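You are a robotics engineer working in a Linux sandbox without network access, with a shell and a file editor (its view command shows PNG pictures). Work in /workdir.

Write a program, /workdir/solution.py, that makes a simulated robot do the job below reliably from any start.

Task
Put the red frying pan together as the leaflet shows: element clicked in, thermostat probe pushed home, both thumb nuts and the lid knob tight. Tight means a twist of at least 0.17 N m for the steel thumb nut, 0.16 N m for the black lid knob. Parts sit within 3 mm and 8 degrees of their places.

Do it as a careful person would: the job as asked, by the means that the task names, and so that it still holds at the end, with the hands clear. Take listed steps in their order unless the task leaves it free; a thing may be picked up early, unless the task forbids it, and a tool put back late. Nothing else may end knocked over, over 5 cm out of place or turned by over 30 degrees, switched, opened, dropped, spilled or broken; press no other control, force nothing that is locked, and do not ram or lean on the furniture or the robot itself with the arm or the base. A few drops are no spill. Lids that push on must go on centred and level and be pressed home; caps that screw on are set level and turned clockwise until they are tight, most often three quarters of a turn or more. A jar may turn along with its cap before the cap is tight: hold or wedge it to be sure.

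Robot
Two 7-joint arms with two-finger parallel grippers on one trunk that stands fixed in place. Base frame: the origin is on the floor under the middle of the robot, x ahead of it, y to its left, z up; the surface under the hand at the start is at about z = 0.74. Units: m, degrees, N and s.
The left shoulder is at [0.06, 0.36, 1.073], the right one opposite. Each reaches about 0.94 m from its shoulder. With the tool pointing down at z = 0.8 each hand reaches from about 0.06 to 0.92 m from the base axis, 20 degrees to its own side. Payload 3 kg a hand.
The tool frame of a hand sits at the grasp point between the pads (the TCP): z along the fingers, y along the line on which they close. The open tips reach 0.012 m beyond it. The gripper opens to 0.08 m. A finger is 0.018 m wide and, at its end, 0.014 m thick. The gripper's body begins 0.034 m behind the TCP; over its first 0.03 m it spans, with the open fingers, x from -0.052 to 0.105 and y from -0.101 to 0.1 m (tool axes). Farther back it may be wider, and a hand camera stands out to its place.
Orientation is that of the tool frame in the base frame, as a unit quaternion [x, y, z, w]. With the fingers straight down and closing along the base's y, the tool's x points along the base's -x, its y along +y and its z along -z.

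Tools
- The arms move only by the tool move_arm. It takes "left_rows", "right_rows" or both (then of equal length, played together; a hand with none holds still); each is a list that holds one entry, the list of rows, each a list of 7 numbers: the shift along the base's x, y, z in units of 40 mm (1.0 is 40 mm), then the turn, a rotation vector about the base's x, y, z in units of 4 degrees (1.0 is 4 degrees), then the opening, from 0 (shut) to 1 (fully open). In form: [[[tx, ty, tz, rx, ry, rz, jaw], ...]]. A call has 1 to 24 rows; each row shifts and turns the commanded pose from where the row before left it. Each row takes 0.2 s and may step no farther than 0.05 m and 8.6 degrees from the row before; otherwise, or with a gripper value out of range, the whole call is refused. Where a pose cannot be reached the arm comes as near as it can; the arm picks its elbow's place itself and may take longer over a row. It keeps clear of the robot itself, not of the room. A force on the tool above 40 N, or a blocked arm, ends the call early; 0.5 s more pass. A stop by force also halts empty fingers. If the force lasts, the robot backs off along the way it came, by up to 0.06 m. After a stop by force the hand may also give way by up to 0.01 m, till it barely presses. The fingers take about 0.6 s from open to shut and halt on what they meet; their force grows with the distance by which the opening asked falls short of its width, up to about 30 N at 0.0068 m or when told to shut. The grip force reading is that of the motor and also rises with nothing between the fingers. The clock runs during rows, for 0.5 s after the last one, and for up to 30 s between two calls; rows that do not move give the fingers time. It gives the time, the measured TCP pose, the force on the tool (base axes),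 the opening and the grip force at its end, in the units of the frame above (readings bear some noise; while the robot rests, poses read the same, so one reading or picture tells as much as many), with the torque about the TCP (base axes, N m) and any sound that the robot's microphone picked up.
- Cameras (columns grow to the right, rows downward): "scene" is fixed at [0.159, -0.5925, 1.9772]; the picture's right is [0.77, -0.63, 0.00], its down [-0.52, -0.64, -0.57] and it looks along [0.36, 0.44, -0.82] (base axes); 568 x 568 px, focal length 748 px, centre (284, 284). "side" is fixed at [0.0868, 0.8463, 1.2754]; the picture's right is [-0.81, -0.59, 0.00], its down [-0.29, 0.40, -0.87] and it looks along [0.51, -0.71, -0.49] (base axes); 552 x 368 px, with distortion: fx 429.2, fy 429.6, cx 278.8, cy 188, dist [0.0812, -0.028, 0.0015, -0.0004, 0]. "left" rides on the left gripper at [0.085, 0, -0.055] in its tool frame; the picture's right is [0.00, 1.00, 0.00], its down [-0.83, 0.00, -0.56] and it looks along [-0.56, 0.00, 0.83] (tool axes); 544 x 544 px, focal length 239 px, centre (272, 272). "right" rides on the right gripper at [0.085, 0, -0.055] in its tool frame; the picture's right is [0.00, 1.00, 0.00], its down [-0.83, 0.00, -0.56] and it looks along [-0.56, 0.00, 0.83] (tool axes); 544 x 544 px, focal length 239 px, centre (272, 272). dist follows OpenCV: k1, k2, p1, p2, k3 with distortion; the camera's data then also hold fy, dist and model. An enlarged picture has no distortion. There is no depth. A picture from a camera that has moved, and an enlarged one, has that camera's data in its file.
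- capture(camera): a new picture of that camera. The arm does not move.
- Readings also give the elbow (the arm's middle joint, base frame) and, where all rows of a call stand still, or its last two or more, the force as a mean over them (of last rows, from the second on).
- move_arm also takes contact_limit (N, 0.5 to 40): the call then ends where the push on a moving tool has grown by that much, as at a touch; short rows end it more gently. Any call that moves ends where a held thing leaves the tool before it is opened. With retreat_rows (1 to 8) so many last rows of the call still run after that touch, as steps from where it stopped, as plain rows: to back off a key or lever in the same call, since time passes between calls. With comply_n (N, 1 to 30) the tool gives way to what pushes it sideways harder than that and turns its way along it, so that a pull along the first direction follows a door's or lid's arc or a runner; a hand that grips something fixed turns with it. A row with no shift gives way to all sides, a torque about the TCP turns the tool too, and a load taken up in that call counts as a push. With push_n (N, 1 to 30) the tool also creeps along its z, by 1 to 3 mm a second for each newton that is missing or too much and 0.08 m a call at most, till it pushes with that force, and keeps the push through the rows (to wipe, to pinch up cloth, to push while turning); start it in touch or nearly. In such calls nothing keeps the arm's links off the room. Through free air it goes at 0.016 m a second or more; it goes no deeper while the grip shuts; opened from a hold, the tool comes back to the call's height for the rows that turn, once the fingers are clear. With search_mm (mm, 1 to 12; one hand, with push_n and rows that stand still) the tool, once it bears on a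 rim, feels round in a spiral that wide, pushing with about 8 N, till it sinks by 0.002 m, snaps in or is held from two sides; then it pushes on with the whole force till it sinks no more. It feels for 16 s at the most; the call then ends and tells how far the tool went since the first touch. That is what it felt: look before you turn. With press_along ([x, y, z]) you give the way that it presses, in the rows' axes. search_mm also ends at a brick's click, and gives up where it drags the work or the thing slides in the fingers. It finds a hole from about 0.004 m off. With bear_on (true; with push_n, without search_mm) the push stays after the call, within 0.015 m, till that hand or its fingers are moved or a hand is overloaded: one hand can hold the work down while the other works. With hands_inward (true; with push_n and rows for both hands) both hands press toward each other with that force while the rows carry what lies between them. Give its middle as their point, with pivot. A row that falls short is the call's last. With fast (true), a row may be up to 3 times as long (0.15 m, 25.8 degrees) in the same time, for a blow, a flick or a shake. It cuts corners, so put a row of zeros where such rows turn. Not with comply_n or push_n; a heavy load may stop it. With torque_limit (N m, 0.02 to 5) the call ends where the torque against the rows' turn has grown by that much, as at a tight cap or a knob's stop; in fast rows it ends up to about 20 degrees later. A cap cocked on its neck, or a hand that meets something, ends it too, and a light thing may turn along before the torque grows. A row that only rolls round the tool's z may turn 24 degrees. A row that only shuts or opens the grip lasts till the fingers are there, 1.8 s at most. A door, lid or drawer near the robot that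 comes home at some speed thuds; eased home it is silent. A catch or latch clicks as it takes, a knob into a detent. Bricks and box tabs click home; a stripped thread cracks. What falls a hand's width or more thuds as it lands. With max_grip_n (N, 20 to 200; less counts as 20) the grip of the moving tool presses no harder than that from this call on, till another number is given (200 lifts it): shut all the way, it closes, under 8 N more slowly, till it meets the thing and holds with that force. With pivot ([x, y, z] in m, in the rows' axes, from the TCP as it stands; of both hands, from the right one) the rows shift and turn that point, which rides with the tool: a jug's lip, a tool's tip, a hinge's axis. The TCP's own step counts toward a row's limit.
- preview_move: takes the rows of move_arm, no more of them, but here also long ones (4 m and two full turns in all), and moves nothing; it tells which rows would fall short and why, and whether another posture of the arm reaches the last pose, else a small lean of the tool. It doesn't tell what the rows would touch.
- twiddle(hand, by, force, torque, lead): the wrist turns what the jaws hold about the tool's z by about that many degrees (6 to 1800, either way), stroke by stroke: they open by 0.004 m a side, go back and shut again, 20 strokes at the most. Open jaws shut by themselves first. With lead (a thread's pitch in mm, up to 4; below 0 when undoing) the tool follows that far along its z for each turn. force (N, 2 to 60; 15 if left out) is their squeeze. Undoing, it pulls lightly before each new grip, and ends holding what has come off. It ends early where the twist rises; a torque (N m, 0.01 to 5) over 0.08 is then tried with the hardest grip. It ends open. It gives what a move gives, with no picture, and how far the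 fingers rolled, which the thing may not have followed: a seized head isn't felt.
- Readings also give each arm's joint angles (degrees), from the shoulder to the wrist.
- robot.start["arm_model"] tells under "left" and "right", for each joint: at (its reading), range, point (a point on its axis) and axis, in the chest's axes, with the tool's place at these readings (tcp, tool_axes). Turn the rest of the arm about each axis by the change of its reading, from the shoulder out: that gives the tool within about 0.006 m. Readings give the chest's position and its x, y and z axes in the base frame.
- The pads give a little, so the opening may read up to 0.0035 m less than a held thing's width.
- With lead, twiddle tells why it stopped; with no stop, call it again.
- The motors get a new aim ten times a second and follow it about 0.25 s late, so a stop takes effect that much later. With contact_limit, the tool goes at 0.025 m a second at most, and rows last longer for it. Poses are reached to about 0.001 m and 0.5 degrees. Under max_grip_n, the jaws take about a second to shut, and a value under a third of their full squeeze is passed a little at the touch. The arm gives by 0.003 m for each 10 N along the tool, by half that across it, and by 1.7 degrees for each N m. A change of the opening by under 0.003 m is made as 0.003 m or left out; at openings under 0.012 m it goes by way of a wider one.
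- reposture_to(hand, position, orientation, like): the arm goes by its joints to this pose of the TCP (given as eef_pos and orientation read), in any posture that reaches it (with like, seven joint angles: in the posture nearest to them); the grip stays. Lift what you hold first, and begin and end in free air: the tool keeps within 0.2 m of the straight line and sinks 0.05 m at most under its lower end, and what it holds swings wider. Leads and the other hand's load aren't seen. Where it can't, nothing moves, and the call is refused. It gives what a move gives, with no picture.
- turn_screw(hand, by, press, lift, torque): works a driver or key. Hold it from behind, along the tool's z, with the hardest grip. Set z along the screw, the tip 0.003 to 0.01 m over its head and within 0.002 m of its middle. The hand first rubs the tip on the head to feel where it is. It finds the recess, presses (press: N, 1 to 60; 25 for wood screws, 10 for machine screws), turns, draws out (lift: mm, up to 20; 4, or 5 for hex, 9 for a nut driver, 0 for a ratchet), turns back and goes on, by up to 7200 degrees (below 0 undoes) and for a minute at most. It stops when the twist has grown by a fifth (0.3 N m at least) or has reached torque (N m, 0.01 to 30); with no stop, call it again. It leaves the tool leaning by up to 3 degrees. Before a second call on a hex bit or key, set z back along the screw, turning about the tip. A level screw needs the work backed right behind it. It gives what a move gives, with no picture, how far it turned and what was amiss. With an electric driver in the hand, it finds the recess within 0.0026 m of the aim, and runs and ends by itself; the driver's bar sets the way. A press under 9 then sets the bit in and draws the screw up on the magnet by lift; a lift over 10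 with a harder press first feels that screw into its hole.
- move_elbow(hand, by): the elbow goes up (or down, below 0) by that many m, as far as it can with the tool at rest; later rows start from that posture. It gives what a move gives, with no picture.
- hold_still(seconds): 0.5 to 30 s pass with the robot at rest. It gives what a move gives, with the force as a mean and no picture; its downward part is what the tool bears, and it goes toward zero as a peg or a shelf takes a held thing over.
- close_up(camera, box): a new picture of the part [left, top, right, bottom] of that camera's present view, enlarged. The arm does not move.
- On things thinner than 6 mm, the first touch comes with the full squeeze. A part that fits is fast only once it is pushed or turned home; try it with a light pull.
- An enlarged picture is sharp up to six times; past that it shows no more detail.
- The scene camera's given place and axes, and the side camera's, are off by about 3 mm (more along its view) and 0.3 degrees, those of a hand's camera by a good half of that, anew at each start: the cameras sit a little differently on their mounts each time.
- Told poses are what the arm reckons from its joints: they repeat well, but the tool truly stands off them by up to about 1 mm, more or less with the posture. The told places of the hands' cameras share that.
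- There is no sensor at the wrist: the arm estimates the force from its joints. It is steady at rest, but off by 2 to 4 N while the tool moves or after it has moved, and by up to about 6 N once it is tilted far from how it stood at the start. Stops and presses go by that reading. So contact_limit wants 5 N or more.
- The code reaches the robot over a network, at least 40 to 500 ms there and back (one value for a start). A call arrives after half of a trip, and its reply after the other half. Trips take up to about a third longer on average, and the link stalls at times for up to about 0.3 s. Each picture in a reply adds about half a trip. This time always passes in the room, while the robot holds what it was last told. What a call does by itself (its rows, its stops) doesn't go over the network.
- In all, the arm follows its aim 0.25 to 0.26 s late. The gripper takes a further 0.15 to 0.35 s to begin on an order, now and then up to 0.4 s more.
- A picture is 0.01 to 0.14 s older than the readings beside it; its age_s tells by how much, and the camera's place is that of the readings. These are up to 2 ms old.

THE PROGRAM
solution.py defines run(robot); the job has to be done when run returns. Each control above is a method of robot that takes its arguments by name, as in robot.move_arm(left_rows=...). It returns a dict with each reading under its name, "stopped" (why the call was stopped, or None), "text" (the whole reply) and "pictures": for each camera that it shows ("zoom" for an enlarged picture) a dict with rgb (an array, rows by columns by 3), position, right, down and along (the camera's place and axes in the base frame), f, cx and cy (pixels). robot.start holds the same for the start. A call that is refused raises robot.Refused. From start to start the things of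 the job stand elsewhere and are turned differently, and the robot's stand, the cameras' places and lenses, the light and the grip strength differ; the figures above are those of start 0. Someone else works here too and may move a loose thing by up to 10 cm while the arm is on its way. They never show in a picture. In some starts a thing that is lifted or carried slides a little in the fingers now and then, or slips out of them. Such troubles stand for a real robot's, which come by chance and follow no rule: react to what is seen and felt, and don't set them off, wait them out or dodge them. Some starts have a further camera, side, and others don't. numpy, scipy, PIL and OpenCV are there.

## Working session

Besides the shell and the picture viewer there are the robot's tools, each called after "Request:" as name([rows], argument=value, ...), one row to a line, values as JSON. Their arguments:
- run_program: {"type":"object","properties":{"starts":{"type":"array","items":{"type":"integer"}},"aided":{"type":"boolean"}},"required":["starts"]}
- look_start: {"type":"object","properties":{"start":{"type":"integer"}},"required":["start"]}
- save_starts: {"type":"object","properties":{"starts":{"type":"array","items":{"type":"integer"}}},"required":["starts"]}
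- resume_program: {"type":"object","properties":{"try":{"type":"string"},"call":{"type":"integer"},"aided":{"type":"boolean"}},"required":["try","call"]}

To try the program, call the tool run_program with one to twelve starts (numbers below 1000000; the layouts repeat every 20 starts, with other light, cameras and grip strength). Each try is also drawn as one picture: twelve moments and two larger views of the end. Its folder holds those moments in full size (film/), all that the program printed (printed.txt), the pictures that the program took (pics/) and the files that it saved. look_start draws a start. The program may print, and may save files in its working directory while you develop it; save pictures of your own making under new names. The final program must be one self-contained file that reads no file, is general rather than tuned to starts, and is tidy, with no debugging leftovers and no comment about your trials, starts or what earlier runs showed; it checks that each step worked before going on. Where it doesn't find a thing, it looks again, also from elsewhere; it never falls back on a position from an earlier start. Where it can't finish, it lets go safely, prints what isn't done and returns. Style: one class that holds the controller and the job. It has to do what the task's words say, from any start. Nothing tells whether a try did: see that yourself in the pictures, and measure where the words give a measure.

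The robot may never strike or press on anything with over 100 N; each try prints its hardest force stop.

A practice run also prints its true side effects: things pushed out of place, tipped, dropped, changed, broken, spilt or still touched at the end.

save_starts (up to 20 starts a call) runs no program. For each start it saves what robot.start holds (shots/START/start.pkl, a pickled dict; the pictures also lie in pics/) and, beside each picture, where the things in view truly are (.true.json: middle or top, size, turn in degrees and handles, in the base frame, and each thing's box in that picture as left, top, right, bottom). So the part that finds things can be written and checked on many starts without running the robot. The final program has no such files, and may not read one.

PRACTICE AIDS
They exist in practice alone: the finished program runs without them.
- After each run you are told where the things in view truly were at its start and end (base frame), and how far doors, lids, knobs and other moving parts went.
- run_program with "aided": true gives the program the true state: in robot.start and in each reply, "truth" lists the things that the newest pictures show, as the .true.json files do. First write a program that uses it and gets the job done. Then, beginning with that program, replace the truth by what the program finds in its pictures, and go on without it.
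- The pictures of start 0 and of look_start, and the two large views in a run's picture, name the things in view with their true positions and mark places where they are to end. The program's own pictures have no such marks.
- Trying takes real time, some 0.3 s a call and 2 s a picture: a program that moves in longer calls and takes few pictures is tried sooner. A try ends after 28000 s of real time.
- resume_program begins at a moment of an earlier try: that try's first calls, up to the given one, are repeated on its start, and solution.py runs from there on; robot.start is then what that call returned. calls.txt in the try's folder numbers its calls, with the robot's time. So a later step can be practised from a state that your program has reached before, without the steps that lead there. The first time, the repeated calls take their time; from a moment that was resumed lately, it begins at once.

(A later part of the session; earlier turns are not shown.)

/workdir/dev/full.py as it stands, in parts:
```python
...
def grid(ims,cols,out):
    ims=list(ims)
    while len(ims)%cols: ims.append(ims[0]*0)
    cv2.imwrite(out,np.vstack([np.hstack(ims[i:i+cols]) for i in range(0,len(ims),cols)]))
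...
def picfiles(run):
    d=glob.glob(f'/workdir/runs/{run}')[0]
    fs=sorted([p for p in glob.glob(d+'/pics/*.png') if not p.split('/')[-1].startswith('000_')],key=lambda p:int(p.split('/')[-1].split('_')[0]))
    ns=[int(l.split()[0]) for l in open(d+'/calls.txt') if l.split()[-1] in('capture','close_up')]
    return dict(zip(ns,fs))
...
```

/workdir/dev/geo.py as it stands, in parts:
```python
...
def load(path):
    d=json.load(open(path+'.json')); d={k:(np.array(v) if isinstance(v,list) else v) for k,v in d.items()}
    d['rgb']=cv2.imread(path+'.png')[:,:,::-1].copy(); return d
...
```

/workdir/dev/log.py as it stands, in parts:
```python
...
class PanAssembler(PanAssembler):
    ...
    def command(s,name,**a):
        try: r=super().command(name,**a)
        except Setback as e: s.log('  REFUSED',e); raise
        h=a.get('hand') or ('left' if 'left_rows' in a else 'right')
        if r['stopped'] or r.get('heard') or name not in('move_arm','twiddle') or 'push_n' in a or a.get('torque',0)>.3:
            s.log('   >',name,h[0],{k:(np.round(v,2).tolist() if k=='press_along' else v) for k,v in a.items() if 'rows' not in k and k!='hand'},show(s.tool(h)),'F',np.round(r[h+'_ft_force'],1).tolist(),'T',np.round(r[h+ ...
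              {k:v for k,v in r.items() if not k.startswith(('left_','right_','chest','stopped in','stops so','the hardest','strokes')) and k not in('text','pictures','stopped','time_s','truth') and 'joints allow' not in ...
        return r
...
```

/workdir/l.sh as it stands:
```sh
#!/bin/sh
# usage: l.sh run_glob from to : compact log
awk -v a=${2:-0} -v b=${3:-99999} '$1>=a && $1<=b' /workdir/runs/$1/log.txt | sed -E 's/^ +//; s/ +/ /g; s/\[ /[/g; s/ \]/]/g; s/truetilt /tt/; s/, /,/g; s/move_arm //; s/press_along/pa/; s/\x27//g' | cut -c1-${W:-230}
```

View /workdir/pics/t.png

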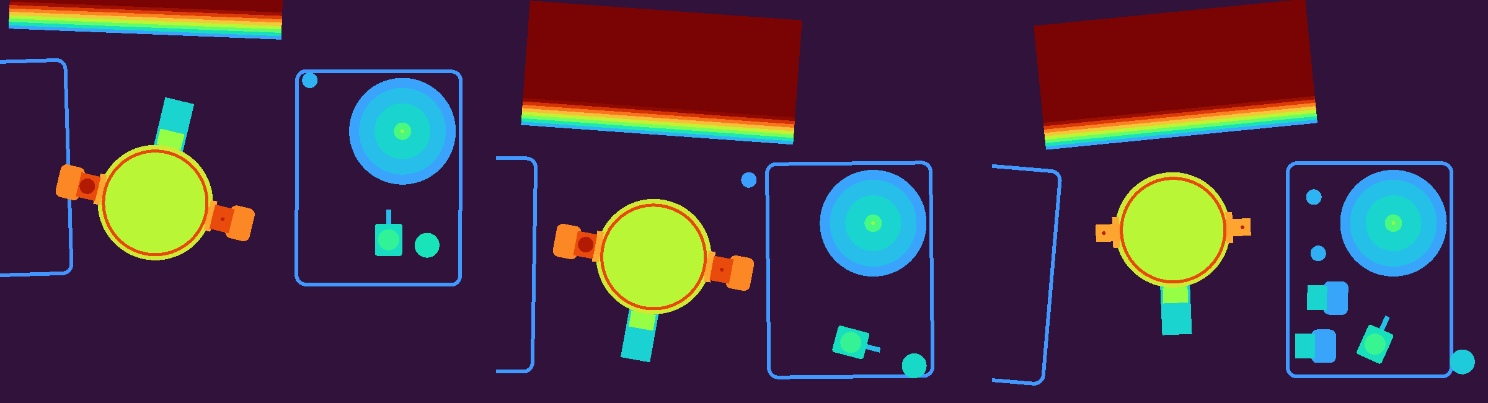

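```bash
cd /workdir; grep -v twisted runs/043_start52/log.txt | awk '$1>=380 && $1<=480' | sed -E 's/^ +//; s/ +/ /g; s/\[ /[/g' | cut -c1-250 | head -50; echo; grep -E "SETBACK|LOCATE|find |tumbled" runs/043_start52/log.txt | tail -n +12| head -12 | sed -E 's/ +/ /g' | cut -c1-160
```

```text
424 1058 > twiddle r {'by': 120.0, 'force': 60.0, 'lead': 1.0, 'torque': 0.17} [541.5 -118.1 858.1] y-17.5 t179.9 F [-0.7, 2.0, 0.1] T [-0.25, 0.0, 0.13] w 37.7 STOP:the wrist rose to the torque asked for {'fingers rolled': 107.0}
427 1077 > twiddle r {'by': 120.0, 'force': 60.0, 'lead': 1.0, 'torque': 0.17} [541.1 -118.2 858.2] y126.8 t179.9 F [1.0, 3.6, -1.7] T [-0.36, 0.23, 0.13] w 37.8 STOP:the wrist rose to the torque asked for {'fingers rolled': 0.0}
430 1088 > twiddle r {'by': 120.0, 'force': 60.0, 'lead': 1.0, 'torque': 0.51} [541.2 -117.9 858. ] y6.1 t179.8 F [-0.6, 2.1, -0.1] T [-0.29, 0.06, 0.06] w 37.8 {'fingers rolled': 120.0}
436 1095 M nut [434, 436] sup 0.99 [540.9 -117.6 843.4] y126.1 t0.0 d[-0.3 0. 1.2] err [-0.1 0.4 1.4] y-0.0 truetilt 0
436 1095 inspect second nut True [-0.4 -0.3 1.2] tilt 0.0
436 1095 == fit_part lid real 1604
440 1101 M rim [438, 440] sup 0.86 [529.8 -5.9 799. ] y96.1 t0.0 d[0.4 0.7 1. ] 
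440 1101 fetch lid right grip [0. 0. 38.] y-0.0 t180.0 w 27.5
442 1105 M lid [442] sup 1.00 [539.9 -347.1 744.2] y45.0 t0.0 d[-0.8 -0.9 0.8] err [-0.1 0.9 0.2] y0.0 truetilt 0
444 1108 M lid [442, 444] sup 0.94 [540.1 -347.1 744.5] y45.0 t0.1 d[0.2 0. 0.3] err [0.1 0.9 0.5] y-0.0 truetilt 0
451 1119 M lid [451] sup 0.88 [539.6 -347.4 779.8] y45.0 t0.2 d[-0.1 -0.8 -0.8] err [-0.4 0.6 0.8] y-0.0 truetilt 0
451 1119 held off [0.2 -0. -0.4] [-0. -0. -0.2] w 27.6
453 1124 M lid [453] sup 0.90 [529.5 -4.8 862.3] y81.0 t0.3 d[-0. 0. -5.3] err [-0.5 1.2 1.3] y-0.0 truetilt 0
453 1124 held off [0.2 -0. -5.7] [0.1 0.2 -0.2] w 27.4
457 1130 > move_arm r {'contact_limit': 6.0} [529.8 -6.2 880.9] y81.2 t179.8 F [-0.7, 2.3, -1.9] T [-0.21, 0.01, 0.17] w 27.4 STOP:w 7 (right hand): the force on the tool changed by as much as was asked; the 
457 1130 touch_down -0.2 xy [0.1 -0. ]
457 1130 let_go [530. -5.9 837.2] y81.1 t0.1
463 1137 M lid [461, 463] sup 0.83 [529.5 -5.5 837.6] y81.1 t0.1 d[-0.5 0.4 0.2] err [-0.5 0.5 0.6] y0.0 truetilt 0
463 1137 inspect lid True [0.4 0.3 0.2] tilt 0.1
463 1137 == fit_part knob real 1645
468 1150 M lid [466, 468] sup 0.85 [529.8 -6.8 836.5] y81.1 t0.0 d[0.4 -1.3 -0.9] err [-0.2 -0.8 -0.5] y-0.0 truetilt 0
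468 1150 fetch knob left grip [0. 0. 26.8] y-0.0 t166.0 w 38.0
469 1157 GO FAILED [253.9 -402.6 853.5] y-75.0 t180.0 at [275.8 -361. 867.5] y-75.5 t179.9 [42.4, 63.3, 50.3, 69.4, -47.8, 67.8, 18.0] ['row 13 (row 13: the arm would meet the other arm; short by 0.012 m and 0.0 degrees)']
469 1157 SETBACK the left hand fell short
469 1157 BACK_OFF
471 1161 == fit_part knob real 1660
475 1167 M lid [473, 475] sup 0.84 [529.7 -6.7 836.3] y81.1 t0.0 d[-0.1 0.1 -1.1] err [-0.3 -0.7 -0.7] y-0.0 truetilt 0
475 1167 fetch knob left grip [0. 0. 26.8] y-0.0 t166.0 w 38.0
476 1171 GO FAILED [253.9 -402.6 853.5] y-75.0 t180.0 at [274.6 -361.1 866.7] y-75.8 t179.9 [41.6, 64.3, 52.2, 69.4, -49.9, 68.5, 18.4] ['row 13 (row 13: the arm would meet the other arm; short by 0.012 m and 0.0 degrees)']
476 1171 SETBACK the left hand fell short
476 1171 BACK_OFF
478 1175 == fit_part knob real 1671

 108 217 SETBACK the left hand was stopped on its way
 110 220 LOCATE pan [556. 352. 744.] y89.0 t0.0
 112 224 find pan 1 ['[560. 349.1 743.6] y89.0 t0.1 err [-0. 0.1 -0.4] y-0.0 truetilt 0']
 319 734 SETBACK the left hand was stopped on its way
 321 737 LOCATE nut [ 527.7 -219.4 744. ] y-135.1 t0.0
 325 748 find nut 1 ['[ 527.1 -220.9 742.5] y0.0 t0.0 err [ 1.1 1.1 -1.5] y0.0 truetilt 0']
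 469 1157 SETBACK the left hand fell short
 476 1171 SETBACK the left hand fell short
 485 1192 SETBACK the left hand fell short
 492 1207 SETBACK the left hand fell short
 501 1228 SETBACK the left hand fell short
 508 1243 SETBACK the left hand fell short
```

```bash
cd /workdir; W=200 ./l.sh 043_start66 100 215 | head -60
```

```text
101 228 M pan [99,101] sup 0.87 [584.8 541.9 744.] y88.7 t0.0 d[-0. 0.1 0.4] err [0.8 -0.1 -0.] y-0.3 tt0
108 241 M pan [108] sup 0.66 [586.9 540.8 778.5] y90.5 t0.2 d[2.2 -1.4 -0.1] err [-0.1 -0.2 0.5] y-0.5 tt0
108 241 held off [-1.6 -2. 0.7] [0.1 -0.2 2.2] w 3.1
110 248 M pan [110] sup 0.70 [471.7 232.8 830.5] y85.1 t0.3 d[0.1 0.4 0.2] err [0.7 -0.2 0.5] y0.1 tt0
110 248 held off [-1.2 -2. 0.9] [0.1 -0.2 2.3] w 3.1
114 258 > l {contact_limit: 6.0} [539.6 279.3 829.3] y-57.4 t173.8 F [-0.3,0.7,-2.0] T [0.02,-0.11,0.06] w 3.1 STOP:w 7 (left hand): the force on the tool changed by as much as was asked; the c 
114 258 touch_down 0.4 xy [-0.5 -0.7]
114 258 let_go [471.4 232.8 798.4] y84.9 t0.1
120 268 M pan [118,120] sup 0.88 [472.4 232.3 797.9] y85.0 t0.3 d[1. -0.5 -0.1] err [1.4 -0.7 -0.1] y0.0 tt0
120 268 inspect pan True [-1.1 -0.7 -0.1] tilt 0.3
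120 268 == fit_part first handle real 652
124 275 M lug [122,124] sup 0.82 [471.7 232.5 797.9] y85.2 t0.0 d[-0.7 0.2 -0.1] 
124 275 fetch handle left grip [0. 0. 23.] y180.0 t180.0 w 39.7
126 281 M handle [126] sup 1.00 [565.7 73. 739.9] y-15.8 t0.0 d[0.6 0.5 -0.3] err [-0. -1.3 -0.1] y0.2 tt0
128 284 M handle [126,128] sup 0.99 [565.6 73.1 739.9] y-15.8 t0.1 d[-0.2 0.1 0.] err [-0.2 -1.2 -0.1] y0.2 tt0
135 295 M handle [135] sup 0.94 [565.6 72.6 774.6] y-15.6 t0.1 d[-0.4 -0.2 0.3] err [-0.2 -0.6 0.6] y0.4 tt0
135 295 held off [0.5 0. 0.2] [-0.1 0.1 0.1] w 39.6
136 297 > l {} [565. 72.4 885.5] y164.3 t179.6 F [0.9,-1.7,-1.6] T [0.06,0.34,0.22] w 4.4 STOP:w 4 (left hand): the held thing left the tool; the commanded pose is now the 
136 297 GO FAILED [481.2 343.6 895.3] y-95.1 t179.9 at [565. 72.4 885.5] y164.3 t179.6 [27.3,20.5,2.3,120.7,-0.9,38.9,-165.6] []
136 297 SETBACK the left hand was stopped on its way
136 297 BACK_OFF
138 301 LOCATE handle [565.4 72.2 740.] y-15.6 t0.0
141 308 find handle 1 [[492.2 50.4 741.1] y-36.8 t0.0 err [3.1 2. 2.1] y-3.8 tt162]
145 315 M handle [143,145] sup 0.36 [493.2 49.3 747.2] y-33.2 t0.0 d[1. -1.1 6.2] err [4.1 0.9 8.2] y-0.2 tt162
145 315 MT handle [143,145] sup 0.49 [487.4 48. 737.9] y-33.6 t15.1 d[-4.8 -2.4 -3.2] err [-1.7 -0.3 -1.1] y-0.6 tt162
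149 329 tumbled none 201
162 386 find handle 1 []
172 414 twisted left [655.6 420.4 1085.3] y-0.0 t179.9 [54. 18. -66. 106. 18. 68. -18.] [-6. 8. 0. 106. 0. 66. -6.]
174 418 twisted left [619.8 159.6 1085.7] y0.1 t179.6 [77. 15. -63. 106. 14. 67. 10.] [20. 8. 0. 107. 0. 66. 20.]
175 418 find handle 1 [[491.9 50.1 739.] y-33.6 t0.0 err [2.9 1.7 -0.] y-0.6 tt162]
179 430 M handle [177,179] sup 0.42 [492.2 50.9 738.8] y-33.8 t0.0 d[0.3 0.8 -0.1] err [3.1 2.5 -0.2] y-0.8 tt162
179 430 MT handle [177,179] sup 0.48 [495.9 51.6 739.6] y-32.2 t23.9 d[4. 1.5 0.6] err [6.8 3.2 0.6] y0.8 tt162
179 430 BACK_OFF
181 442 LOCATE handle [565.4 72.2 740.] y-15.6 t0.0
183 444 find handle 1 [[492.4 50.2 741.6] y-36.7 t0.0 err [3.4 1.9 2.6] y-3.7 tt162]
187 450 M handle [185,187] sup 0.40 [492. 50.6 738.9] y-33.6 t0.0 d[-0.5 0.4 -2.7] err [2.9 2.3 -0.1] y-0.6 tt162
187 450 MT handle [185,187] sup 0.39 [493.9 47.2 740.6] y-33.9 t19.6 d[1.4 -3. -1.] err [4.8 -1.2 1.6] y-0.9 tt162
191 464 tumbled [605.9 27. 896.1] y-26.6 t60.6 err [116.8 -21.3 157.1] y6.4 tt162 70
195 500 M handle [193,195] sup 0.07 [605.4 21.4 896.4] y-11.6 t0.0 d[-0.5 -5.6 0.3] err [116.3 -26.9 157.4] y21.4 tt162
195 500 MT handle [193,195] sup 0.19 [600.7 22. 910.5] y-2.4 t66.7 d[-5.2 -5. 14.4] err [111.6 -26.3 171.5] y30.6 tt162
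195 500 tumbled none 163
198 538 twisted left [725.5 350.3 1085.6] y-0.0 t179.6 [133. -36. -116. 87. -33. 78. 20.] [1. 21. 0. 88. 0. 71. 1.]
200 539 twisted left [725.4 350.3 1085.4] y-0.1 t179.6 [133. -36. -116. 87. -33. 78. 20.] [1. 21. 0. 88. 0. 71. 1.]
201 544 > reposture_to l {position: [0.7254,0.3503,1.1254],orientation: [0.0009999945000453746,0.9999945000453746,0.0009999945000453746,-0.002999983500136124],like: [0.8351813910485758,20.030098834802
210 563 find handle 1 []
```

```bash
cd /workdir; for f in runs/0{2,3,4}*/log.txt; do grep -A12 -E "held thing left|slipped out" $f | grep -E "held thing left|slipped out|LOCATE|find " | head -8 | sed -E "s#^#$(echo $f | cut -d/ -f2) #; s/ +/ /g; s/\[ /[/g; s/ F \[.*STOP:/ /" | cut -c1-150; done 2>/dev/null | head -90
```

```text
031_start47 68 148 > move_arm l {} [473.2 267.1 859.5] y-111.3 t0.4 w 8 (left hand): the held thing left the tool; the commanded pose is now the 
031_start47 69 150 LOCATE element [473.4 267.1 740. ] y-111.2 t0.0
031_start47 71 155 find element 1 []
031_start47 84 179 find element 1 []
031_start47 97 205 find element 1 []
031_start47 98 212 LOCATE element [473.4 267.1 740. ] y-111.2 t0.0
031_start47 100 215 find element 1 []
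031_start47 113 238 find element 1 []
037_start50 189 339 > move_arm l {} [520. -175.8 801.3] y-90.8 t0.3 w 5 (left hand): the held thing left the tool; the commanded pose is now the 
037_start50 190 341 LOCATE handle [519.7 -176.2 744. ] y-90.6 t0.0
037_start50 194 352 find handle 1 ['[520. -167.6 745.3] y-90.1 t0.0 err [-1. 0.4 1.3] y-0.1 truetilt 0']
037_start51 74 175 > move_arm r {} [323.4 405. 887.3] y135.0 t18.7 w 4 (right hand): the held thing left the tool; the commanded pose is now the 
037_start51 75 177 LOCATE dish [368.2 451.2 744. ] y135.2 t0.0
037_start51 79 187 find dish 1 ['[348.5 429.9 746.9] y0.0 t0.1 err [-0.5 -0.1 3.9] y-0.0 truetilt 4']
037_start51 88 206 LOCATE dish [348.5 429.9 746.9] y-29.8 t0.0
037_start55 52 146 > move_arm r {} [559.6 -33.2 815.5] y62.8 t0.3 w 5 (right hand): the held thing left the tool; the commanded pose is now the 
037_start55 53 148 LOCATE nut [559.5 -33.5 744. ] y63.1 t0.0
037_start55 55 151 find nut 1 ['[532.1 -17.4 742.6] y-0.0 t0.0 err [0.1 1.6 -1.4] y-0.0 truetilt 0']
037_start68 32 93 > move_arm r {} [531.4 14.5 790.4] y89.8 t0.1 w 4 (right hand): the held thing left the tool; the commanded pose is now the 
037_start68 38 103 LOCATE nut [531.4 15. 751.7] y90.0 t0.0
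037_start68 40 107 find nut 1 ['[531.6 15.3 739.3] y0.0 t0.0 err [-0.4 1.3 -0.7] y0.0 truetilt 0']
037_start68 273 499 > move_arm r {} [410.5 -76.7 802.2] y90.0 t0.5 w 4 (right hand): the held thing left the tool; the commanded pose is now the 
037_start68 279 509 LOCATE handle [410.4 -76.2 757.9] y-89.8 t0.2
037_start68 281 514 find handle 1 ['[403.3 -73.1 744.9] y-90.1 t0.0 err [-1.7 0.9 0.9] y-0.1 truetilt 0']
037_start68 317 571 > move_arm l {} [402.6 -93.5 889.3] y179.7 t0.5 w 4 (left hand): the held thing left the tool; the commanded pose is now the 
043_start52 108 217 > move_arm l {} [620.4 404. 810.7] y-51.2 t174.2 w 5 (left hand): the held thing left the tool; the commanded pose is now the 
043_start52 110 220 LOCATE pan [556. 352. 744.] y89.0 t0.0
043_start52 112 224 find pan 1 ['[560. 349.1 743.6] y89.0 t0.1 err [-0. 0.1 -0.4] y-0.0 truetilt 0']
043_start52 319 734 > move_arm l {} [527.5 -219.4 802.4] y-135.0 t154.2 w 4 (left hand): the held thing left the tool; the commanded pose is now the 
043_start52 321 737 LOCATE nut [527.7 -219.4 744. ] y-135.1 t0.0
043_start52 325 748 find nut 1 ['[527.1 -220.9 742.5] y0.0 t0.0 err [1.1 1.1 -1.5] y0.0 truetilt 0']
043_start54 82 216 > move_arm l {} [491.1 298.2 889.6] y-55.7 t167.6 w 17 (left hand): the held thing left the tool; the commanded pose is now the 
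043_start54 84 219 LOCATE dish [442. 262.4 740. ] y-55.6 t0.0
043_start54 86 224 find dish 1 []
043_start54 86 224 find dish 1 []
043_start54 86 224 find dish 1 []
043_start66 136 297 > move_arm l {} [565. 72.4 885.5] y164.3 t179.6 w 4 (left hand): the held thing left the tool; the commanded pose is now the 
043_start66 138 301 LOCATE handle [565.4 72.2 740. ] y-15.6 t0.0
043_start66 141 308 find handle 1 ['[492.2 50.4 741.1] y-36.8 t0.0 err [3.1 2. 2.1] y-3.8 truetilt 162']
043_start66 162 386 find handle 1 []
043_start66 175 418 find handle 1 ['[491.9 50.1 739. ] y-33.6 t0.0 err [2.9 1.7 -0. ] y-0.6 truetilt 162']
043_start75 56 150 > move_arm l {} [519.4 238.5 871.5] y-65.6 t168.9 w 21 (left hand): the held thing left the tool; the commanded pose is now the 
043_start75 58 154 LOCATE dish [465.5 212.2 740. ] y-65.3 t0.0
043_start75 60 158 find dish 1 []
043_start75 60 158 find dish 1 []
043_start75 60 158 find dish 1 []
043_start75 192 394 > move_arm l {} [342.2 -3.9 883.3] y-89.9 t179.8 w 4 (left hand): the held thing left the tool; the commanded pose is now the 
043_start75 194 397 LOCATE handle [342.1 -7. 744. ] y-88.9 t0.0
043_start75 196 401 find handle 1 ['[343.5 -0.2 742.1] y-90.5 t0.0 err [0.1 0.8 -1.9] y0.5 truetilt 0']
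```

```bash
cd /workdir; grep -v twisted runs/043_start54/log.txt | grep -B7 -A3 "SETBACK the turning" | sed -E 's/^ +//; s/ +/ /g; s/\[ /[/g' | cut -c1-260; echo; awk '/== fit_part probe/{p=1} p' runs/043_start54/log.txt | grep -v twisted | sed -E 's/^ +//; s/ +/ /g; s/\[ /[/g; s/move_arm //; s/press_along/pa/' | cut -c1-170
```

```text
480 1231 held off [0.9 -0. 0.4] [-0.4 0.7 0.3] w 38.2
483 1236 > move_arm l {'contact_limit': 6.0} [459.3 192.9 906.3] y-72.6 t179.2 F [1.4, -0.3, -0.6] T [0.01, 0.25, 0.04] w 38.2 STOP:w 6 (left hand): the force on the tool changed by as much as was asked; the c 
483 1236 touch_down 1.5 xy [0.3 -0. ]
483 1236 let_go [459.8 191.8 881.7] y-72.3 t0.1
487 1242 M knob [487] sup 1.00 [459. 192.1 880.3] y-12.3 t0.0 d[-0.7 0.3 -1.4] err [0. -0.9 0.3] y-0.0 truetilt 0
489 1244 M knob [487, 489] sup 0.87 [459.6 192.2 881.4] y-12.3 t0.0 d[0.6 0.1 1.2] err [0.6 -0.8 1.4] y-0.0 truetilt 0
507 1308 > twiddle l {'by': 120.0, 'force': 60.0, 'lead': 1.0, 'torque': 0.17} [459. 192.3 905.2] y-12.2 t179.6 F [0.1, -0.7, -1.2] T [0.37, 0.22, -0.11] w 38.0 STOP:the tool passed its limit at 40 N (the readings are from after the stop); the {'fingers rolled
508 1309 SETBACK the turning was the force on the tool passed its limit at 40 N (the readings are from after the stop); the commanded pose is now the measured one
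508 1309 BACK_OFF
510 1313 == fit_part knob real 2099
512 1315 M knob [512] sup 1.00 [459.6 192.4 879.5] y-12.3 t0.0 d[0. 0.2 -0.6] err [-0.4 -0.6 0.5] y0.0 truetilt 0
514 1317 M knob [512, 514] sup 0.83 [459.9 192.1 880.1] y-12.3 t0.0 d[0.2 -0.3 0.6] err [-0.1 -0.9 1.1] y-0.0 truetilt 0
551 1457 > twiddle l {'by': 120.0, 'force': 60.0, 'lead': 1.0, 'torque': 0.17} [459.4 192.5 901.5] y-112.7 t179.4 F [-0.2, -0.4, -2.9] T [0.15, 0.19, -0.03] w 38.2 STOP:the tool passed its limit at 40 N (the readings are from after the stop); the {'fingers rol
552 1459 SETBACK the turning was the force on the tool passed its limit at 40 N (the readings are from after the stop); the commanded pose is now the measured one
552 1459 BACK_OFF
554 1462 == fit_part knob real 2359
556 1466 M knob [556] sup 1.00 [459.2 192.7 877.7] y-12.3 t0.0 d[-0.6 0.6 0.6] err [-0.8 -0.3 0.7] y0.0 truetilt 0

605 1611 == fit_part probe real 2582
610 1622 M port [608, 610] sup 0.81 [458.6 193.1 741.7] y-87.4 t0.0 d[-1.1 0.7 1.7] 
610 1622 fetch probe right grip [0. -5. 21.5] y90.0 t180.0 w 43.7
612 1627 M probe [612] sup 0.91 [364. -124.7 744.4] y-90.2 t0.0 d[1.3 -0. -1.1] err [-0.5 0.3 0.4] y-0.2 truetilt 0
614 1629 M probe [612, 614] sup 0.91 [364.3 -124.9 743.8] y-90.2 t0.0 d[0.3 -0.2 -0.6] err [-0.2 0.1 -0.2] y-0.2 truetilt 0
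620 1638 M probe [620] sup 0.81 [364.6 -125.6 779.3] y-90.5 t1.9 d[-0. -0.6 -0.2] err [0.1 -0.6 0.3] y-0.5 truetilt 0
620 1638 held off [-0. 0.4 -0.6] [-1.9 -0. 0.1] w 43.6
622 1643 M probe [622] sup 0.82 [284.5 185.1 790.9] y-87.5 t3.3 d[-1.3 -0. -1.9] err [-0.1 -0.5 1.9] y0.5 truetilt 2
622 1643 held off [-0. -1. -2.5] [-5.2 -0.1 0.3] w 43.6
625 1648 > r {'contact_limit': 6.0} [279.9 185.9 791. ] y2.2 t174.8 F [2.2, -2.4, -1.5] T [0.04, 0.2, -0.03] w 43.6 STOP:w 6 (right hand): the force on the tool changed b
625 1648 touch_down 0.8 xy [-0. 0.7]
626 1650 > r {'contact_limit': 6.0} [287.6 186. 791.5] y2.2 t175.0 F [0.1, -1.1, 1.6] T [-0.11, -0.02, 0.04] w 43.6 STOP:w 5 (right hand): the force on the tool changed b
627 1661 > r {'push_n': 8.0, 'pa': [1.0, 0.04, 0.0], 'search_mm': 3.0} [311.9 185.7 792.1] y1.4 t173.8 F [-1.5, -0.4, -0.2] T [-0.17, 0.01, 0.08] w 43.6 STOP:w 8 (right h
628 1663 > r {'push_n': 8.0, 'pa': [1.0, 0.04, 0.0]} [312. 185.8 792. ] y1.5 t173.9 F [-7.1, -1.7, 0.5] T [-0.23, -0.02, 0.17] w 43.6 
628 1663 let_go [318.3 187. 768.5] y-88.2 t2.3
635 1671 M probe [633, 635] sup 0.84 [317.5 186. 769.4] y-88.7 t1.6 d[-0.9 -0.9 2.8] err [-0.1 -0.6 1.4] y-0.7 truetilt 0
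640 1683 M port [638, 640] sup 0.75 [460.1 192.3 741.8] y-86.8 t0.0 d[1.4 0.1 1.8] 
640 1683 inspect probe False [-1.7 1. 2.8] tilt 1.6
640 1683 SETBACK the probe doesn't sit right
640 1683 BACK_OFF
642 1688 == fit_part probe real 2675
643 1692 fetch probe right grip [0. -5. 21.5] y90.0 t180.0 w 43.7
645 1697 M probe [645] sup 0.82 [317.2 186.1 769.4] y-88.6 t0.0 d[-0.2 0.1 0. ] err [-0.3 -0.5 1.4] y-0.6 truetilt 0
647 1700 M probe [645, 647] sup 0.73 [317. 186.3 769.3] y-88.7 t0.0 d[-0.2 0.2 -0.1] err [-0.5 -0.3 1.3] y-0.7 truetilt 0
647 1700 MT probe [645, 647] sup 0.86 [317.8 186. 768.5] y-89.0 t2.0 d[0.6 -0.1 -0.9] err [0.3 -0.6 0.5] y-1.0 truetilt 0
654 1713 M probe [654] sup 0.63 [313.4 185. 802.4] y-89.9 t12.5 d[-4.2 -0.3 -2.2] err [-3.1 -0.8 7.4] y-0.9 truetilt 9
654 1713 held off [0.5 -4.6 -2.1] [-13.9 -0.5 -0.4] w 43.6
658 1720 M port [656, 658] sup 0.49 [459.6 192.9 741.5] y-86.7 t0.0 d[-0.4 0.6 1.5] 
658 1720 SETBACK the pictures don't show the port where it was expected
658 1720 BACK_OFF
662 1732 > r {'contact_limit': 6.0} [332.7 106.6 782.7] y1.7 t166.2 F [1.7, 0.0, -0.1] T [-0.07, 0.21, 0.09] w 44.0 STOP:w 6 (right hand): the force on the tool changed b
662 1732 let_go [338.7 106.6 759.9] y-88.8 t0.3
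664 1735 LOCATE lid [459.8 191.7 837.4] y-71.5 t0.0
667 1744 find lid 1 ['[458.7 190.9 837.1] y0.0 t0.0 err [-1.3 -1.1 0.1] y0.0 truetilt 0']
667 1744 LOCATE probe [338.7 106.6 759.9] y-88.8 t0.3
669 1748 find probe 1 ['[330.1 107.5 739.3] y89.3 t0.0 err [-0.4 -0.5 -0.7] y179.3 truetilt 0']
673 1757 > reposture_to l {'position': [0.3525, 0.1081, 1.0802], 'orientation': [0.00299997450032512, 0.9999915001083735, -0.0019999830002167466, 0.0019999830002167466], 
675 1760 M probe [671, 675] sup 0.68 [331. 107.9 739.4] y89.4 t2.0 d[0.9 0.4 0.1] err [0.5 -0.1 -0.6] y179.4 truetilt 0
675 1760 MT probe [671, 675] sup 0.67 [331. 107.9 739.4] y89.4 t2.0 d[0.9 0.4 0.1] err [0.5 -0.1 -0.6] y179.4 truetilt 0
675 1760 == fit_part probe real 2755
675 1760 set_aside probe [331. 107.9 739.4] y89.4 t2.0
675 1760 fetch probe right grip [0. -5. 23.3] y-90.0 t166.0 w 43.7
678 1799 M probe [678] sup 0.63 [330.5 108.7 740.7] y89.7 t0.0 d[-0.4 0.7 1.3] err [0. 0.7 0.7] y179.7 truetilt 0
678 1799 MT probe [678] sup 0.69 [330.8 108.7 740.7] y89.6 t1.0 d[-0.1 0.7 1.3] err [0.3 0.7 0.7] y179.6 truetilt 0
678 1799 SETBACK the probe lies the other way round
678 1799 BACK_OFF
680 1807 == fit_part probe real 2810
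684 1811 M port [682, 684] sup 0.82 [459.4 192.2 741.5] y-86.6 t0.0 d[0.5 0.7 1.5] 
684 1811 fetch probe right grip [0. -5. 23.3] y90.0 t166.0 w 43.7
686 1815 M probe [686] sup 0.88 [330.5 108.5 741.1] y-90.4 t0.0 d[0. -0.1 0.2] err [0. 0.5 1.1] y-0.4 truetilt 0
688 1818 M probe [686, 688] sup 0.84 [330.2 108.3 739.9] y-90.5 t0.0 d[-0.3 -0.1 -1.1] err [-0.3 0.3 -0.1] y-0.5 truetilt 0
695 1828 M probe [695] sup 0.89 [329.8 107.7 776. ] y-90.4 t2.0 d[-0.7 -0. 0.3] err [-0.7 -0.3 1. ] y-0.4 truetilt 0
695 1828 held off [-0.2 -0.9 1.1] [-2. 0.1 0.2] w 43.8
697 1831 M probe [697] sup 0.88 [288.7 182.5 792.8] y-86.9 t2.5 d[1.1 -0.1 -0.2] err [1.2 0.1 1.8] y0.1 truetilt 2
697 1831 held off [-0. 0.1 0.9] [0.4 -0.1 0. ] w 43.8
699 1834 > r {'contact_limit': 6.0} [281.4 181.5 790.3] y2.8 t166.4 F [1.0, -1.1, -0.3] T [-0.13, 0.08, 0.04] w 43.8 STOP:w 4 (right hand): the force on the tool changed 
699 1834 touch_down 1.2 xy [-0.7 -0.2]
701 1839 > r {'push_n': 8.0, 'pa': [1.0, 0.06, 0.0]} [313.3 184.7 790.8] y3.3 t166.4 F [-7.8, -2.6, 0.5] T [0.0, 0.13, 0.19] w 43.8 
701 1839 let_go [318.2 185.1 768.3] y-86.7 t0.2
708 1848 M probe [706, 708] sup 0.83 [318.4 184.8 769.2] y-86.9 t0.9 d[0.1 -0.3 2.6] err [-0.2 -0.6 1.2] y0.1 truetilt 0
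713 1860 M port [711, 713] sup 0.75 [460.6 192. 741.4] y-86.7 t0.0 d[1.1 0.2 1.4] 
713 1860 inspect probe False [-1. 1.3 2.6] tilt 0.9
713 1860 SETBACK the probe doesn't sit right
713 1860 BACK_OFF
715 1865 == fit_part probe real 2867
716 1869 fetch probe right grip [0. -5. 23.3] y90.0 t166.0 w 43.7
718 1875 M probe [718] sup 0.77 [317.6 185.1 769.8] y-86.7 t0.0 d[-0.8 0.3 0.6] err [-0.9 -0.3 1.8] y0.3 truetilt 0
718 1875 MT probe [718] sup 0.91 [317.8 185.1 769.7] y-86.6 t1.2 d[-0.5 0.3 0.5] err [-0.7 -0.3 1.7] y0.4 truetilt 0
720 1878 M probe [718, 720] sup 0.79 [317.9 184.8 768.8] y-86.6 t0.0 d[0. -0.3 -0.9] err [-0.6 -0.6 0.8] y0.4 truetilt 0
720 1878 MT probe [718, 720] sup 0.89 [318.2 184.8 768.8] y-86.7 t1.0 d[0.4 -0.3 -0.9] err [-0.3 -0.6 0.8] y0.3 truetilt 0
725 1888 M probe [725] sup 0.94 [313.9 183.9 804. ] y-86.8 t8.8 d[-3.2 -0.1 -1.5] err [-2.6 -0.5 8. ] y0.2 truetilt 9
725 1888 held off [-0.1 -3. -1.5] [-8. 0.1 -0. ] w 43.6
729 1894 M port [727, 729] sup 0.63 [459.6 192.8 741.2] y-86.7 t0.0 d[-1. 0.9 1.2] 
731 1900 M probe [731] sup 0.77 [277.2 181.7 792.3] y-87.2 t30.9 d[-10.2 -1. -1.4] err [-7.3 -0.7 27.3] y-0.2 truetilt 33
731 1900 held off [0.3 -13.3 -1.6] [-38.7 -0.5 -0. ] w 44.0
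733 1905 > r {'contact_limit': 6.0} [278.4 182.8 793.1] y3.3 t127.1 F [3.0, -2.6, 0.9] T [-0.32, 0.1, 0.44] w 44.0 STOP:w 4 (right hand): the force on the tool changed by
733 1905 touch_down 1.9 xy [0.4 0.3]
734 1906 > r {'contact_limit': 6.0} [285.5 182.7 793. ] y3.3 t127.1 F [1.5, -2.5, -0.5] T [-0.4, 0.03, 0.34] w 44.0 STOP:w 4 (right hand): the force on the tool changed b
735 1925 > r {'push_n': 8.0, 'pa': [1.0, 0.06, 0.0], 'search_mm': 3.0} [317.3 180.8 795.8] y4.0 t127.6 F [-4.8, -1.7, -4.9] T [-0.43, 0.39, 0.51] w 44.0 {'the right tool 
736 1927 > r {'push_n': 8.0, 'pa': [1.0, 0.06, 0.0]} [319.3 180.9 796.1] y4.0 t127.7 F [-7.8, -4.4, -6.1] T [-0.15, -0.08, 0.57] w 44.0 
736 1927 let_go [328.2 181.8 771.4] y-86.2 t1.0
743 1938 M probe [741, 743] sup 0.83 [328. 181.5 768.8] y-86.4 t1.4 d[-0.2 -0.3 2.2] err [0.5 -0.7 0.8] y-0.4 truetilt 0
748 1951 M port [746, 748] sup 0.76 [470.9 191.2 740.7] y-86.0 t0.0 d[11.3 -1.6 0.7] 
748 1951 inspect probe True [-0.4 0.5 2.2] tilt 1.4
749 1957 END real 3017
```

```bash
cd /workdir; awk '$1>=495 && $1<=556' runs/043_start54/log.txt | sed -E 's/^ +//; s/ +/ /g; s/\[ /[/g' | grep -E "twisted|twiddle" | cut -c1-330 | head; grep -E "^ *(50[0-9]|55[01]) " runs/043_start54/calls.txt | head -12; echo; grep -B2 -E "SETBACK" runs/043_start75/log.txt | sed -E 's/^ +//; s/ +/ /g; s/\[ /[/g' | cut -c1-300
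```

```text
507 1308 > twiddle l {'by': 120.0, 'force': 60.0, 'lead': 1.0, 'torque': 0.17} [459. 192.3 905.2] y-12.2 t179.6 F [0.1, -0.7, -1.2] T [0.37, 0.22, -0.11] w 38.0 STOP:the tool passed its limit at 40 N (the readings are from after the stop); the {'fingers rolled': 0.0}
551 1457 > twiddle l {'by': 120.0, 'force': 60.0, 'lead': 1.0, 'torque': 0.17} [459.4 192.5 901.5] y-112.7 t179.4 F [-0.2, -0.4, -2.9] T [0.15, 0.19, -0.03] w 38.2 STOP:the tool passed its limit at 40 N (the readings are from after the stop); the {'fingers rolled': 82.0}
500 1278.6 s move_arm
501 1286.4 s twiddle
502 1287.9 s move_arm
503 1291.9 s move_arm
504 1299.7 s twiddle
505 1301.2 s move_arm
506 1305.4 s move_arm
507 1307.7 s twiddle
508 1309.2 s move_arm
509 1310.8 s move_arm
550 1451.4 s move_arm
551 1457.4 s twiddle

56 150 > move_arm l {} [519.4 238.5 871.5] y-65.6 t168.9 F [-1.3, 1.4, 1.3] T [-0.11, -0.17, 0.14] w 0.0 STOP:w 21 (left hand): the held thing left the tool; the commanded pose is now the 
56 150 GO FAILED [520.2 239. 871.2] y-65.9 t169.4 at [519.4 238.5 871.5] y-65.6 t168.9 [24.2, 11.4, -10.8, 136.0, 13.6, 42.2, -62.9] []
56 150 SETBACK the left hand was stopped on its way
--
192 394 > move_arm l {} [342.2 -3.9 883.3] y-89.9 t179.8 F [1.2, 0.3, -0.3] T [-0.04, 0.05, -0.16] w 0.0 STOP:w 4 (left hand): the held thing left the tool; the commanded pose is now the 
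192 394 GO FAILED [402.6 124.6 897.1] y-126.8 t179.8 at [342.2 -3.9 883.3] y-89.9 t179.8 [72.6, 5.0, -20.0, 145.2, 3.3, 30.0, -40.1] []
192 394 SETBACK the left hand was stopped on its way
--
573 1500 held off [-0. -1.1 -0.5] [-0.3 -0. 0.2] w 43.7
575 1508 GO FAILED [321.3 315.3 817.3] y144.2 t153.7 at [324.5 297. 908.2] y142.6 t153.6 [34.5, 71.1, 73.1, 72.1, -83.8, 100.6, -40.9] []
575 1508 SETBACK the right hand fell short
--
604 1571 held off [-0.1 -1.1 -0.8] [0. 0.1 0.2] w 43.7
606 1579 GO FAILED [321.4 315.3 817.7] y144.2 t154.0 at [324.3 298. 908.5] y142.6 t153.6 [35.0, 70.9, 72.7, 71.4, -83.3, 100.7, -41.4] []
606 1579 SETBACK the right hand fell short
--
634 1641 held off [-0.1 -0.4 0.1] [0. 0.1 0.4] w 43.7
636 1649 GO FAILED [320.9 315.7 816.8] y144.0 t154.0 at [323.5 297.4 907.8] y142.8 t153.6 [33.9, 73.9, 76.8, 71.9, -87.6, 103.2, -41.0] []
636 1649 SETBACK the right hand fell short
--
654 1715 == fit_part probe real 2479
658 1723 M port [656, 658] sup 0.54 [464.8 212.9 741.5] y-125.9 t0.0 d[-0.3 0.4 1.5] 
658 1723 SETBACK the pictures don't show the port where it was expected
--
664 1741 == fit_part probe real 2501
670 1754 M port [668, 670] sup 0.53 [464.9 212.8 741.8] y-125.8 t0.0 d[-0.9 -0.8 1.8] 
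670 1754 SETBACK the pictures don't show the port where it was expected
```

```bash
cd /workdir; for s in 59 64 77; do echo "-- $s"; grep -B6 -E "SETBACK" runs/043_start$s/log.txt | sed -E 's/^ +//; s/ +/ /g; s/\[ /[/g' | cut -c1-220; done; echo; grep -h -c twisted runs/043_*/log.txt; grep -h -c "> reposture" runs/043_*/log.txt;  grep -h REFUSED runs/043_*/log.txt
```

```text
-- 59
368 1026 inspect second nut True [0. 0.8 0.6] tilt 0.0
368 1026 == fit_part lid real 1517
372 1032 M rim [370, 372] sup 0.85 [597.1 -12.1 798.6] y22.8 t0.0 d[0.4 -0.7 0.6] 
372 1032 fetch lid right grip [0. 0. 38.] y-0.0 t180.0 w 27.5
374 1037 M lid [374] sup 0.08 [643.3 -351.1 745. ] y45.0 t0.0 d[2.3 -3.5 0.1] err [2.3 -62.1 1. ] y-0.0 truetilt 0
374 1037 MT lid [374] sup 0.16 [639.9 -352.8 759.4] y44.1 t15.9 d[-1.1 -5.2 14.4] err [-1.1 -63.8 15.4] y0.0 truetilt 0
374 1037 SETBACK the pictures don't show the lid where it was expected
--
498 1374 inspect knob True [1.9 -1.1 1. ] tilt 0.0
498 1374 == fit_part probe real 2059
502 1380 M port [500, 502] sup 0.74 [596.5 -11.4 742.8] y-156.7 t0.1 d[1. -0.1 2.8] 
502 1380 fetch probe right grip [0. -5. 24.2] y-90.0 t154.0 w 43.7
505 1389 M probe [505] sup 0.44 [463.5 -324.8 744.9] y14.5 t0.0 d[-5.8 4.8 1. ] err [-1. 0.2 0.9] y104.5 truetilt 0
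505 1389 MT probe [505] sup 0.46 [478.2 -330.6 717.6] y1.1 t11.1 d[8.9 -1. -26.3] err [13.7 -5.6 -26.4] y91.1 truetilt 0
505 1389 SETBACK the pictures don't show the probe where it was expected
-- 64
476 1437 > move_arm r {'push_n': 22.0, 'torque_limit': 0.45} [457.7 40.2 901.8] y80.8 t179.7 F [-6.6, -6.2, 20.4] T [0.2, 0.22, 0.08] w 38.5 
477 1438 > move_arm r {'push_n': 22.0, 'torque_limit': 0.45} [457.7 40.2 901.7] y75.7 t179.8 F [-5.2, -7.2, 20.4] T [0.31, 0.16, 0.05] w 38.5 
478 1440 > move_arm r {'push_n': 22.0, 'torque_limit': 0.45} [457.7 40.3 901.7] y71.0 t180.0 F [-6.4, -6.0, 20.8] T [0.31, 0.18, 0.05] w 38.5 
479 1443 wring_knob False
485 1451 M knob [483, 485] sup 0.96 [458.5 41.3 878.2] y146.7 t0.0 d[1.5 1.2 1.2] err [1.5 1.3 1.2] y-0.0 truetilt 0
485 1451 inspect knob True [1.3 -1.3 1.2] tilt 0.0
485 1451 SETBACK the knob isn't fast yet
-- 77
123 266 == fit_part first handle real 745
123 266 set_aside handle [434.7 -110.3 744.2] y-89.6 t0.0
123 266 fetch handle right grip [0. 0. 23.] y180.0 t180.0 w 39.7
126 276 M handle [126] sup 0.99 [434.2 -110.3 744.3] y-90.0 t0.0 d[-0.5 0. 0. ] err [-1.8 0.7 0.3] y0.0 truetilt 0
128 278 M handle [126, 128] sup 0.18 [428.8 -111. 741.7] y-90.1 t0.0 d[-5.3 -0.8 -2.6] err [-0.5 38. -2.3] y0.9 truetilt 0
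128 278 MT handle [126, 128] sup 0.25 [433.9 -117.7 747.5] y-91.6 t16.5 d[-0.3 -7.4 3.3] err [4.6 31.3 3.5] y-0.6 truetilt 0
128 278 SETBACK the pictures don't show the handle where it was expected

17
4
0
0
0
0
0
10
0
0
20
0
3
1
0
0
0
0
0
4
0
0
5
0
```

```bash
cd /workdir/dev; python3 - <<'E'
from full import *
P=picfiles('043_start66')
ims=[cv2.resize(cv2.imread(P[n]),(440,440),interpolation=cv2.INTER_AREA) for n in (141,143,145,177,179,185) if n in P]
ims=[(255*(i/255.)**.6).astype(np.uint8) for i in ims]
grid(ims,3,'/workdir/pics/t.png')
d=pickle.load(open(glob.glob('/workdir/shots/*/start.pkl')[0],'rb'))
print([(j['range']) for j in d['arm_model']['left']['joints']] if 'joints' in d['arm_model']['left'] else d['arm_model']['left'])
E
```

```text
{'at': [13.84, 14.53, 5.86, 96.16, -1.55, 69.45, 20.01], 'range': [[-164.0, 164.0], [-99.0, 99.0], [-164.0, 164.0], [6.0, 174.0], [-164.0, 164.0], [-33.0, 179.0], [-209.0, 119.0]], 'point': [[0.06, 0.36, 0.0], [0.06, 0.36, 0.0], [0.137, 0.341, 0.3059], [0.2121, 0.3139, 0.2853], [0.5778, 0.1827, 0.2273], [0.5778, 0.1827, 0.2273], [0.6603, 0.1526, 0.1202]], 'axis': [[0.0, 0.0, -1.0], [0.2392, 0.971, 0.0], [-0.2437, 0.06, -0.968], [0.3339, 0.9423, -0.0256], [-0.8792, 0.3211, 0.3521], [0.3429, 0.9394, -0.0003], [0.0012, -0.0001, 1.0]], 'slides': [False, False, False, False, False, False, False], 'tcp': [0.6602, 0.1526, 0.0202], 'tool_axes': [[-1.0, 0.0009, 0.0012], [0.0009, 1.0, 0.0001], [-0.0012, 0.0001, -1.0]]}
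```

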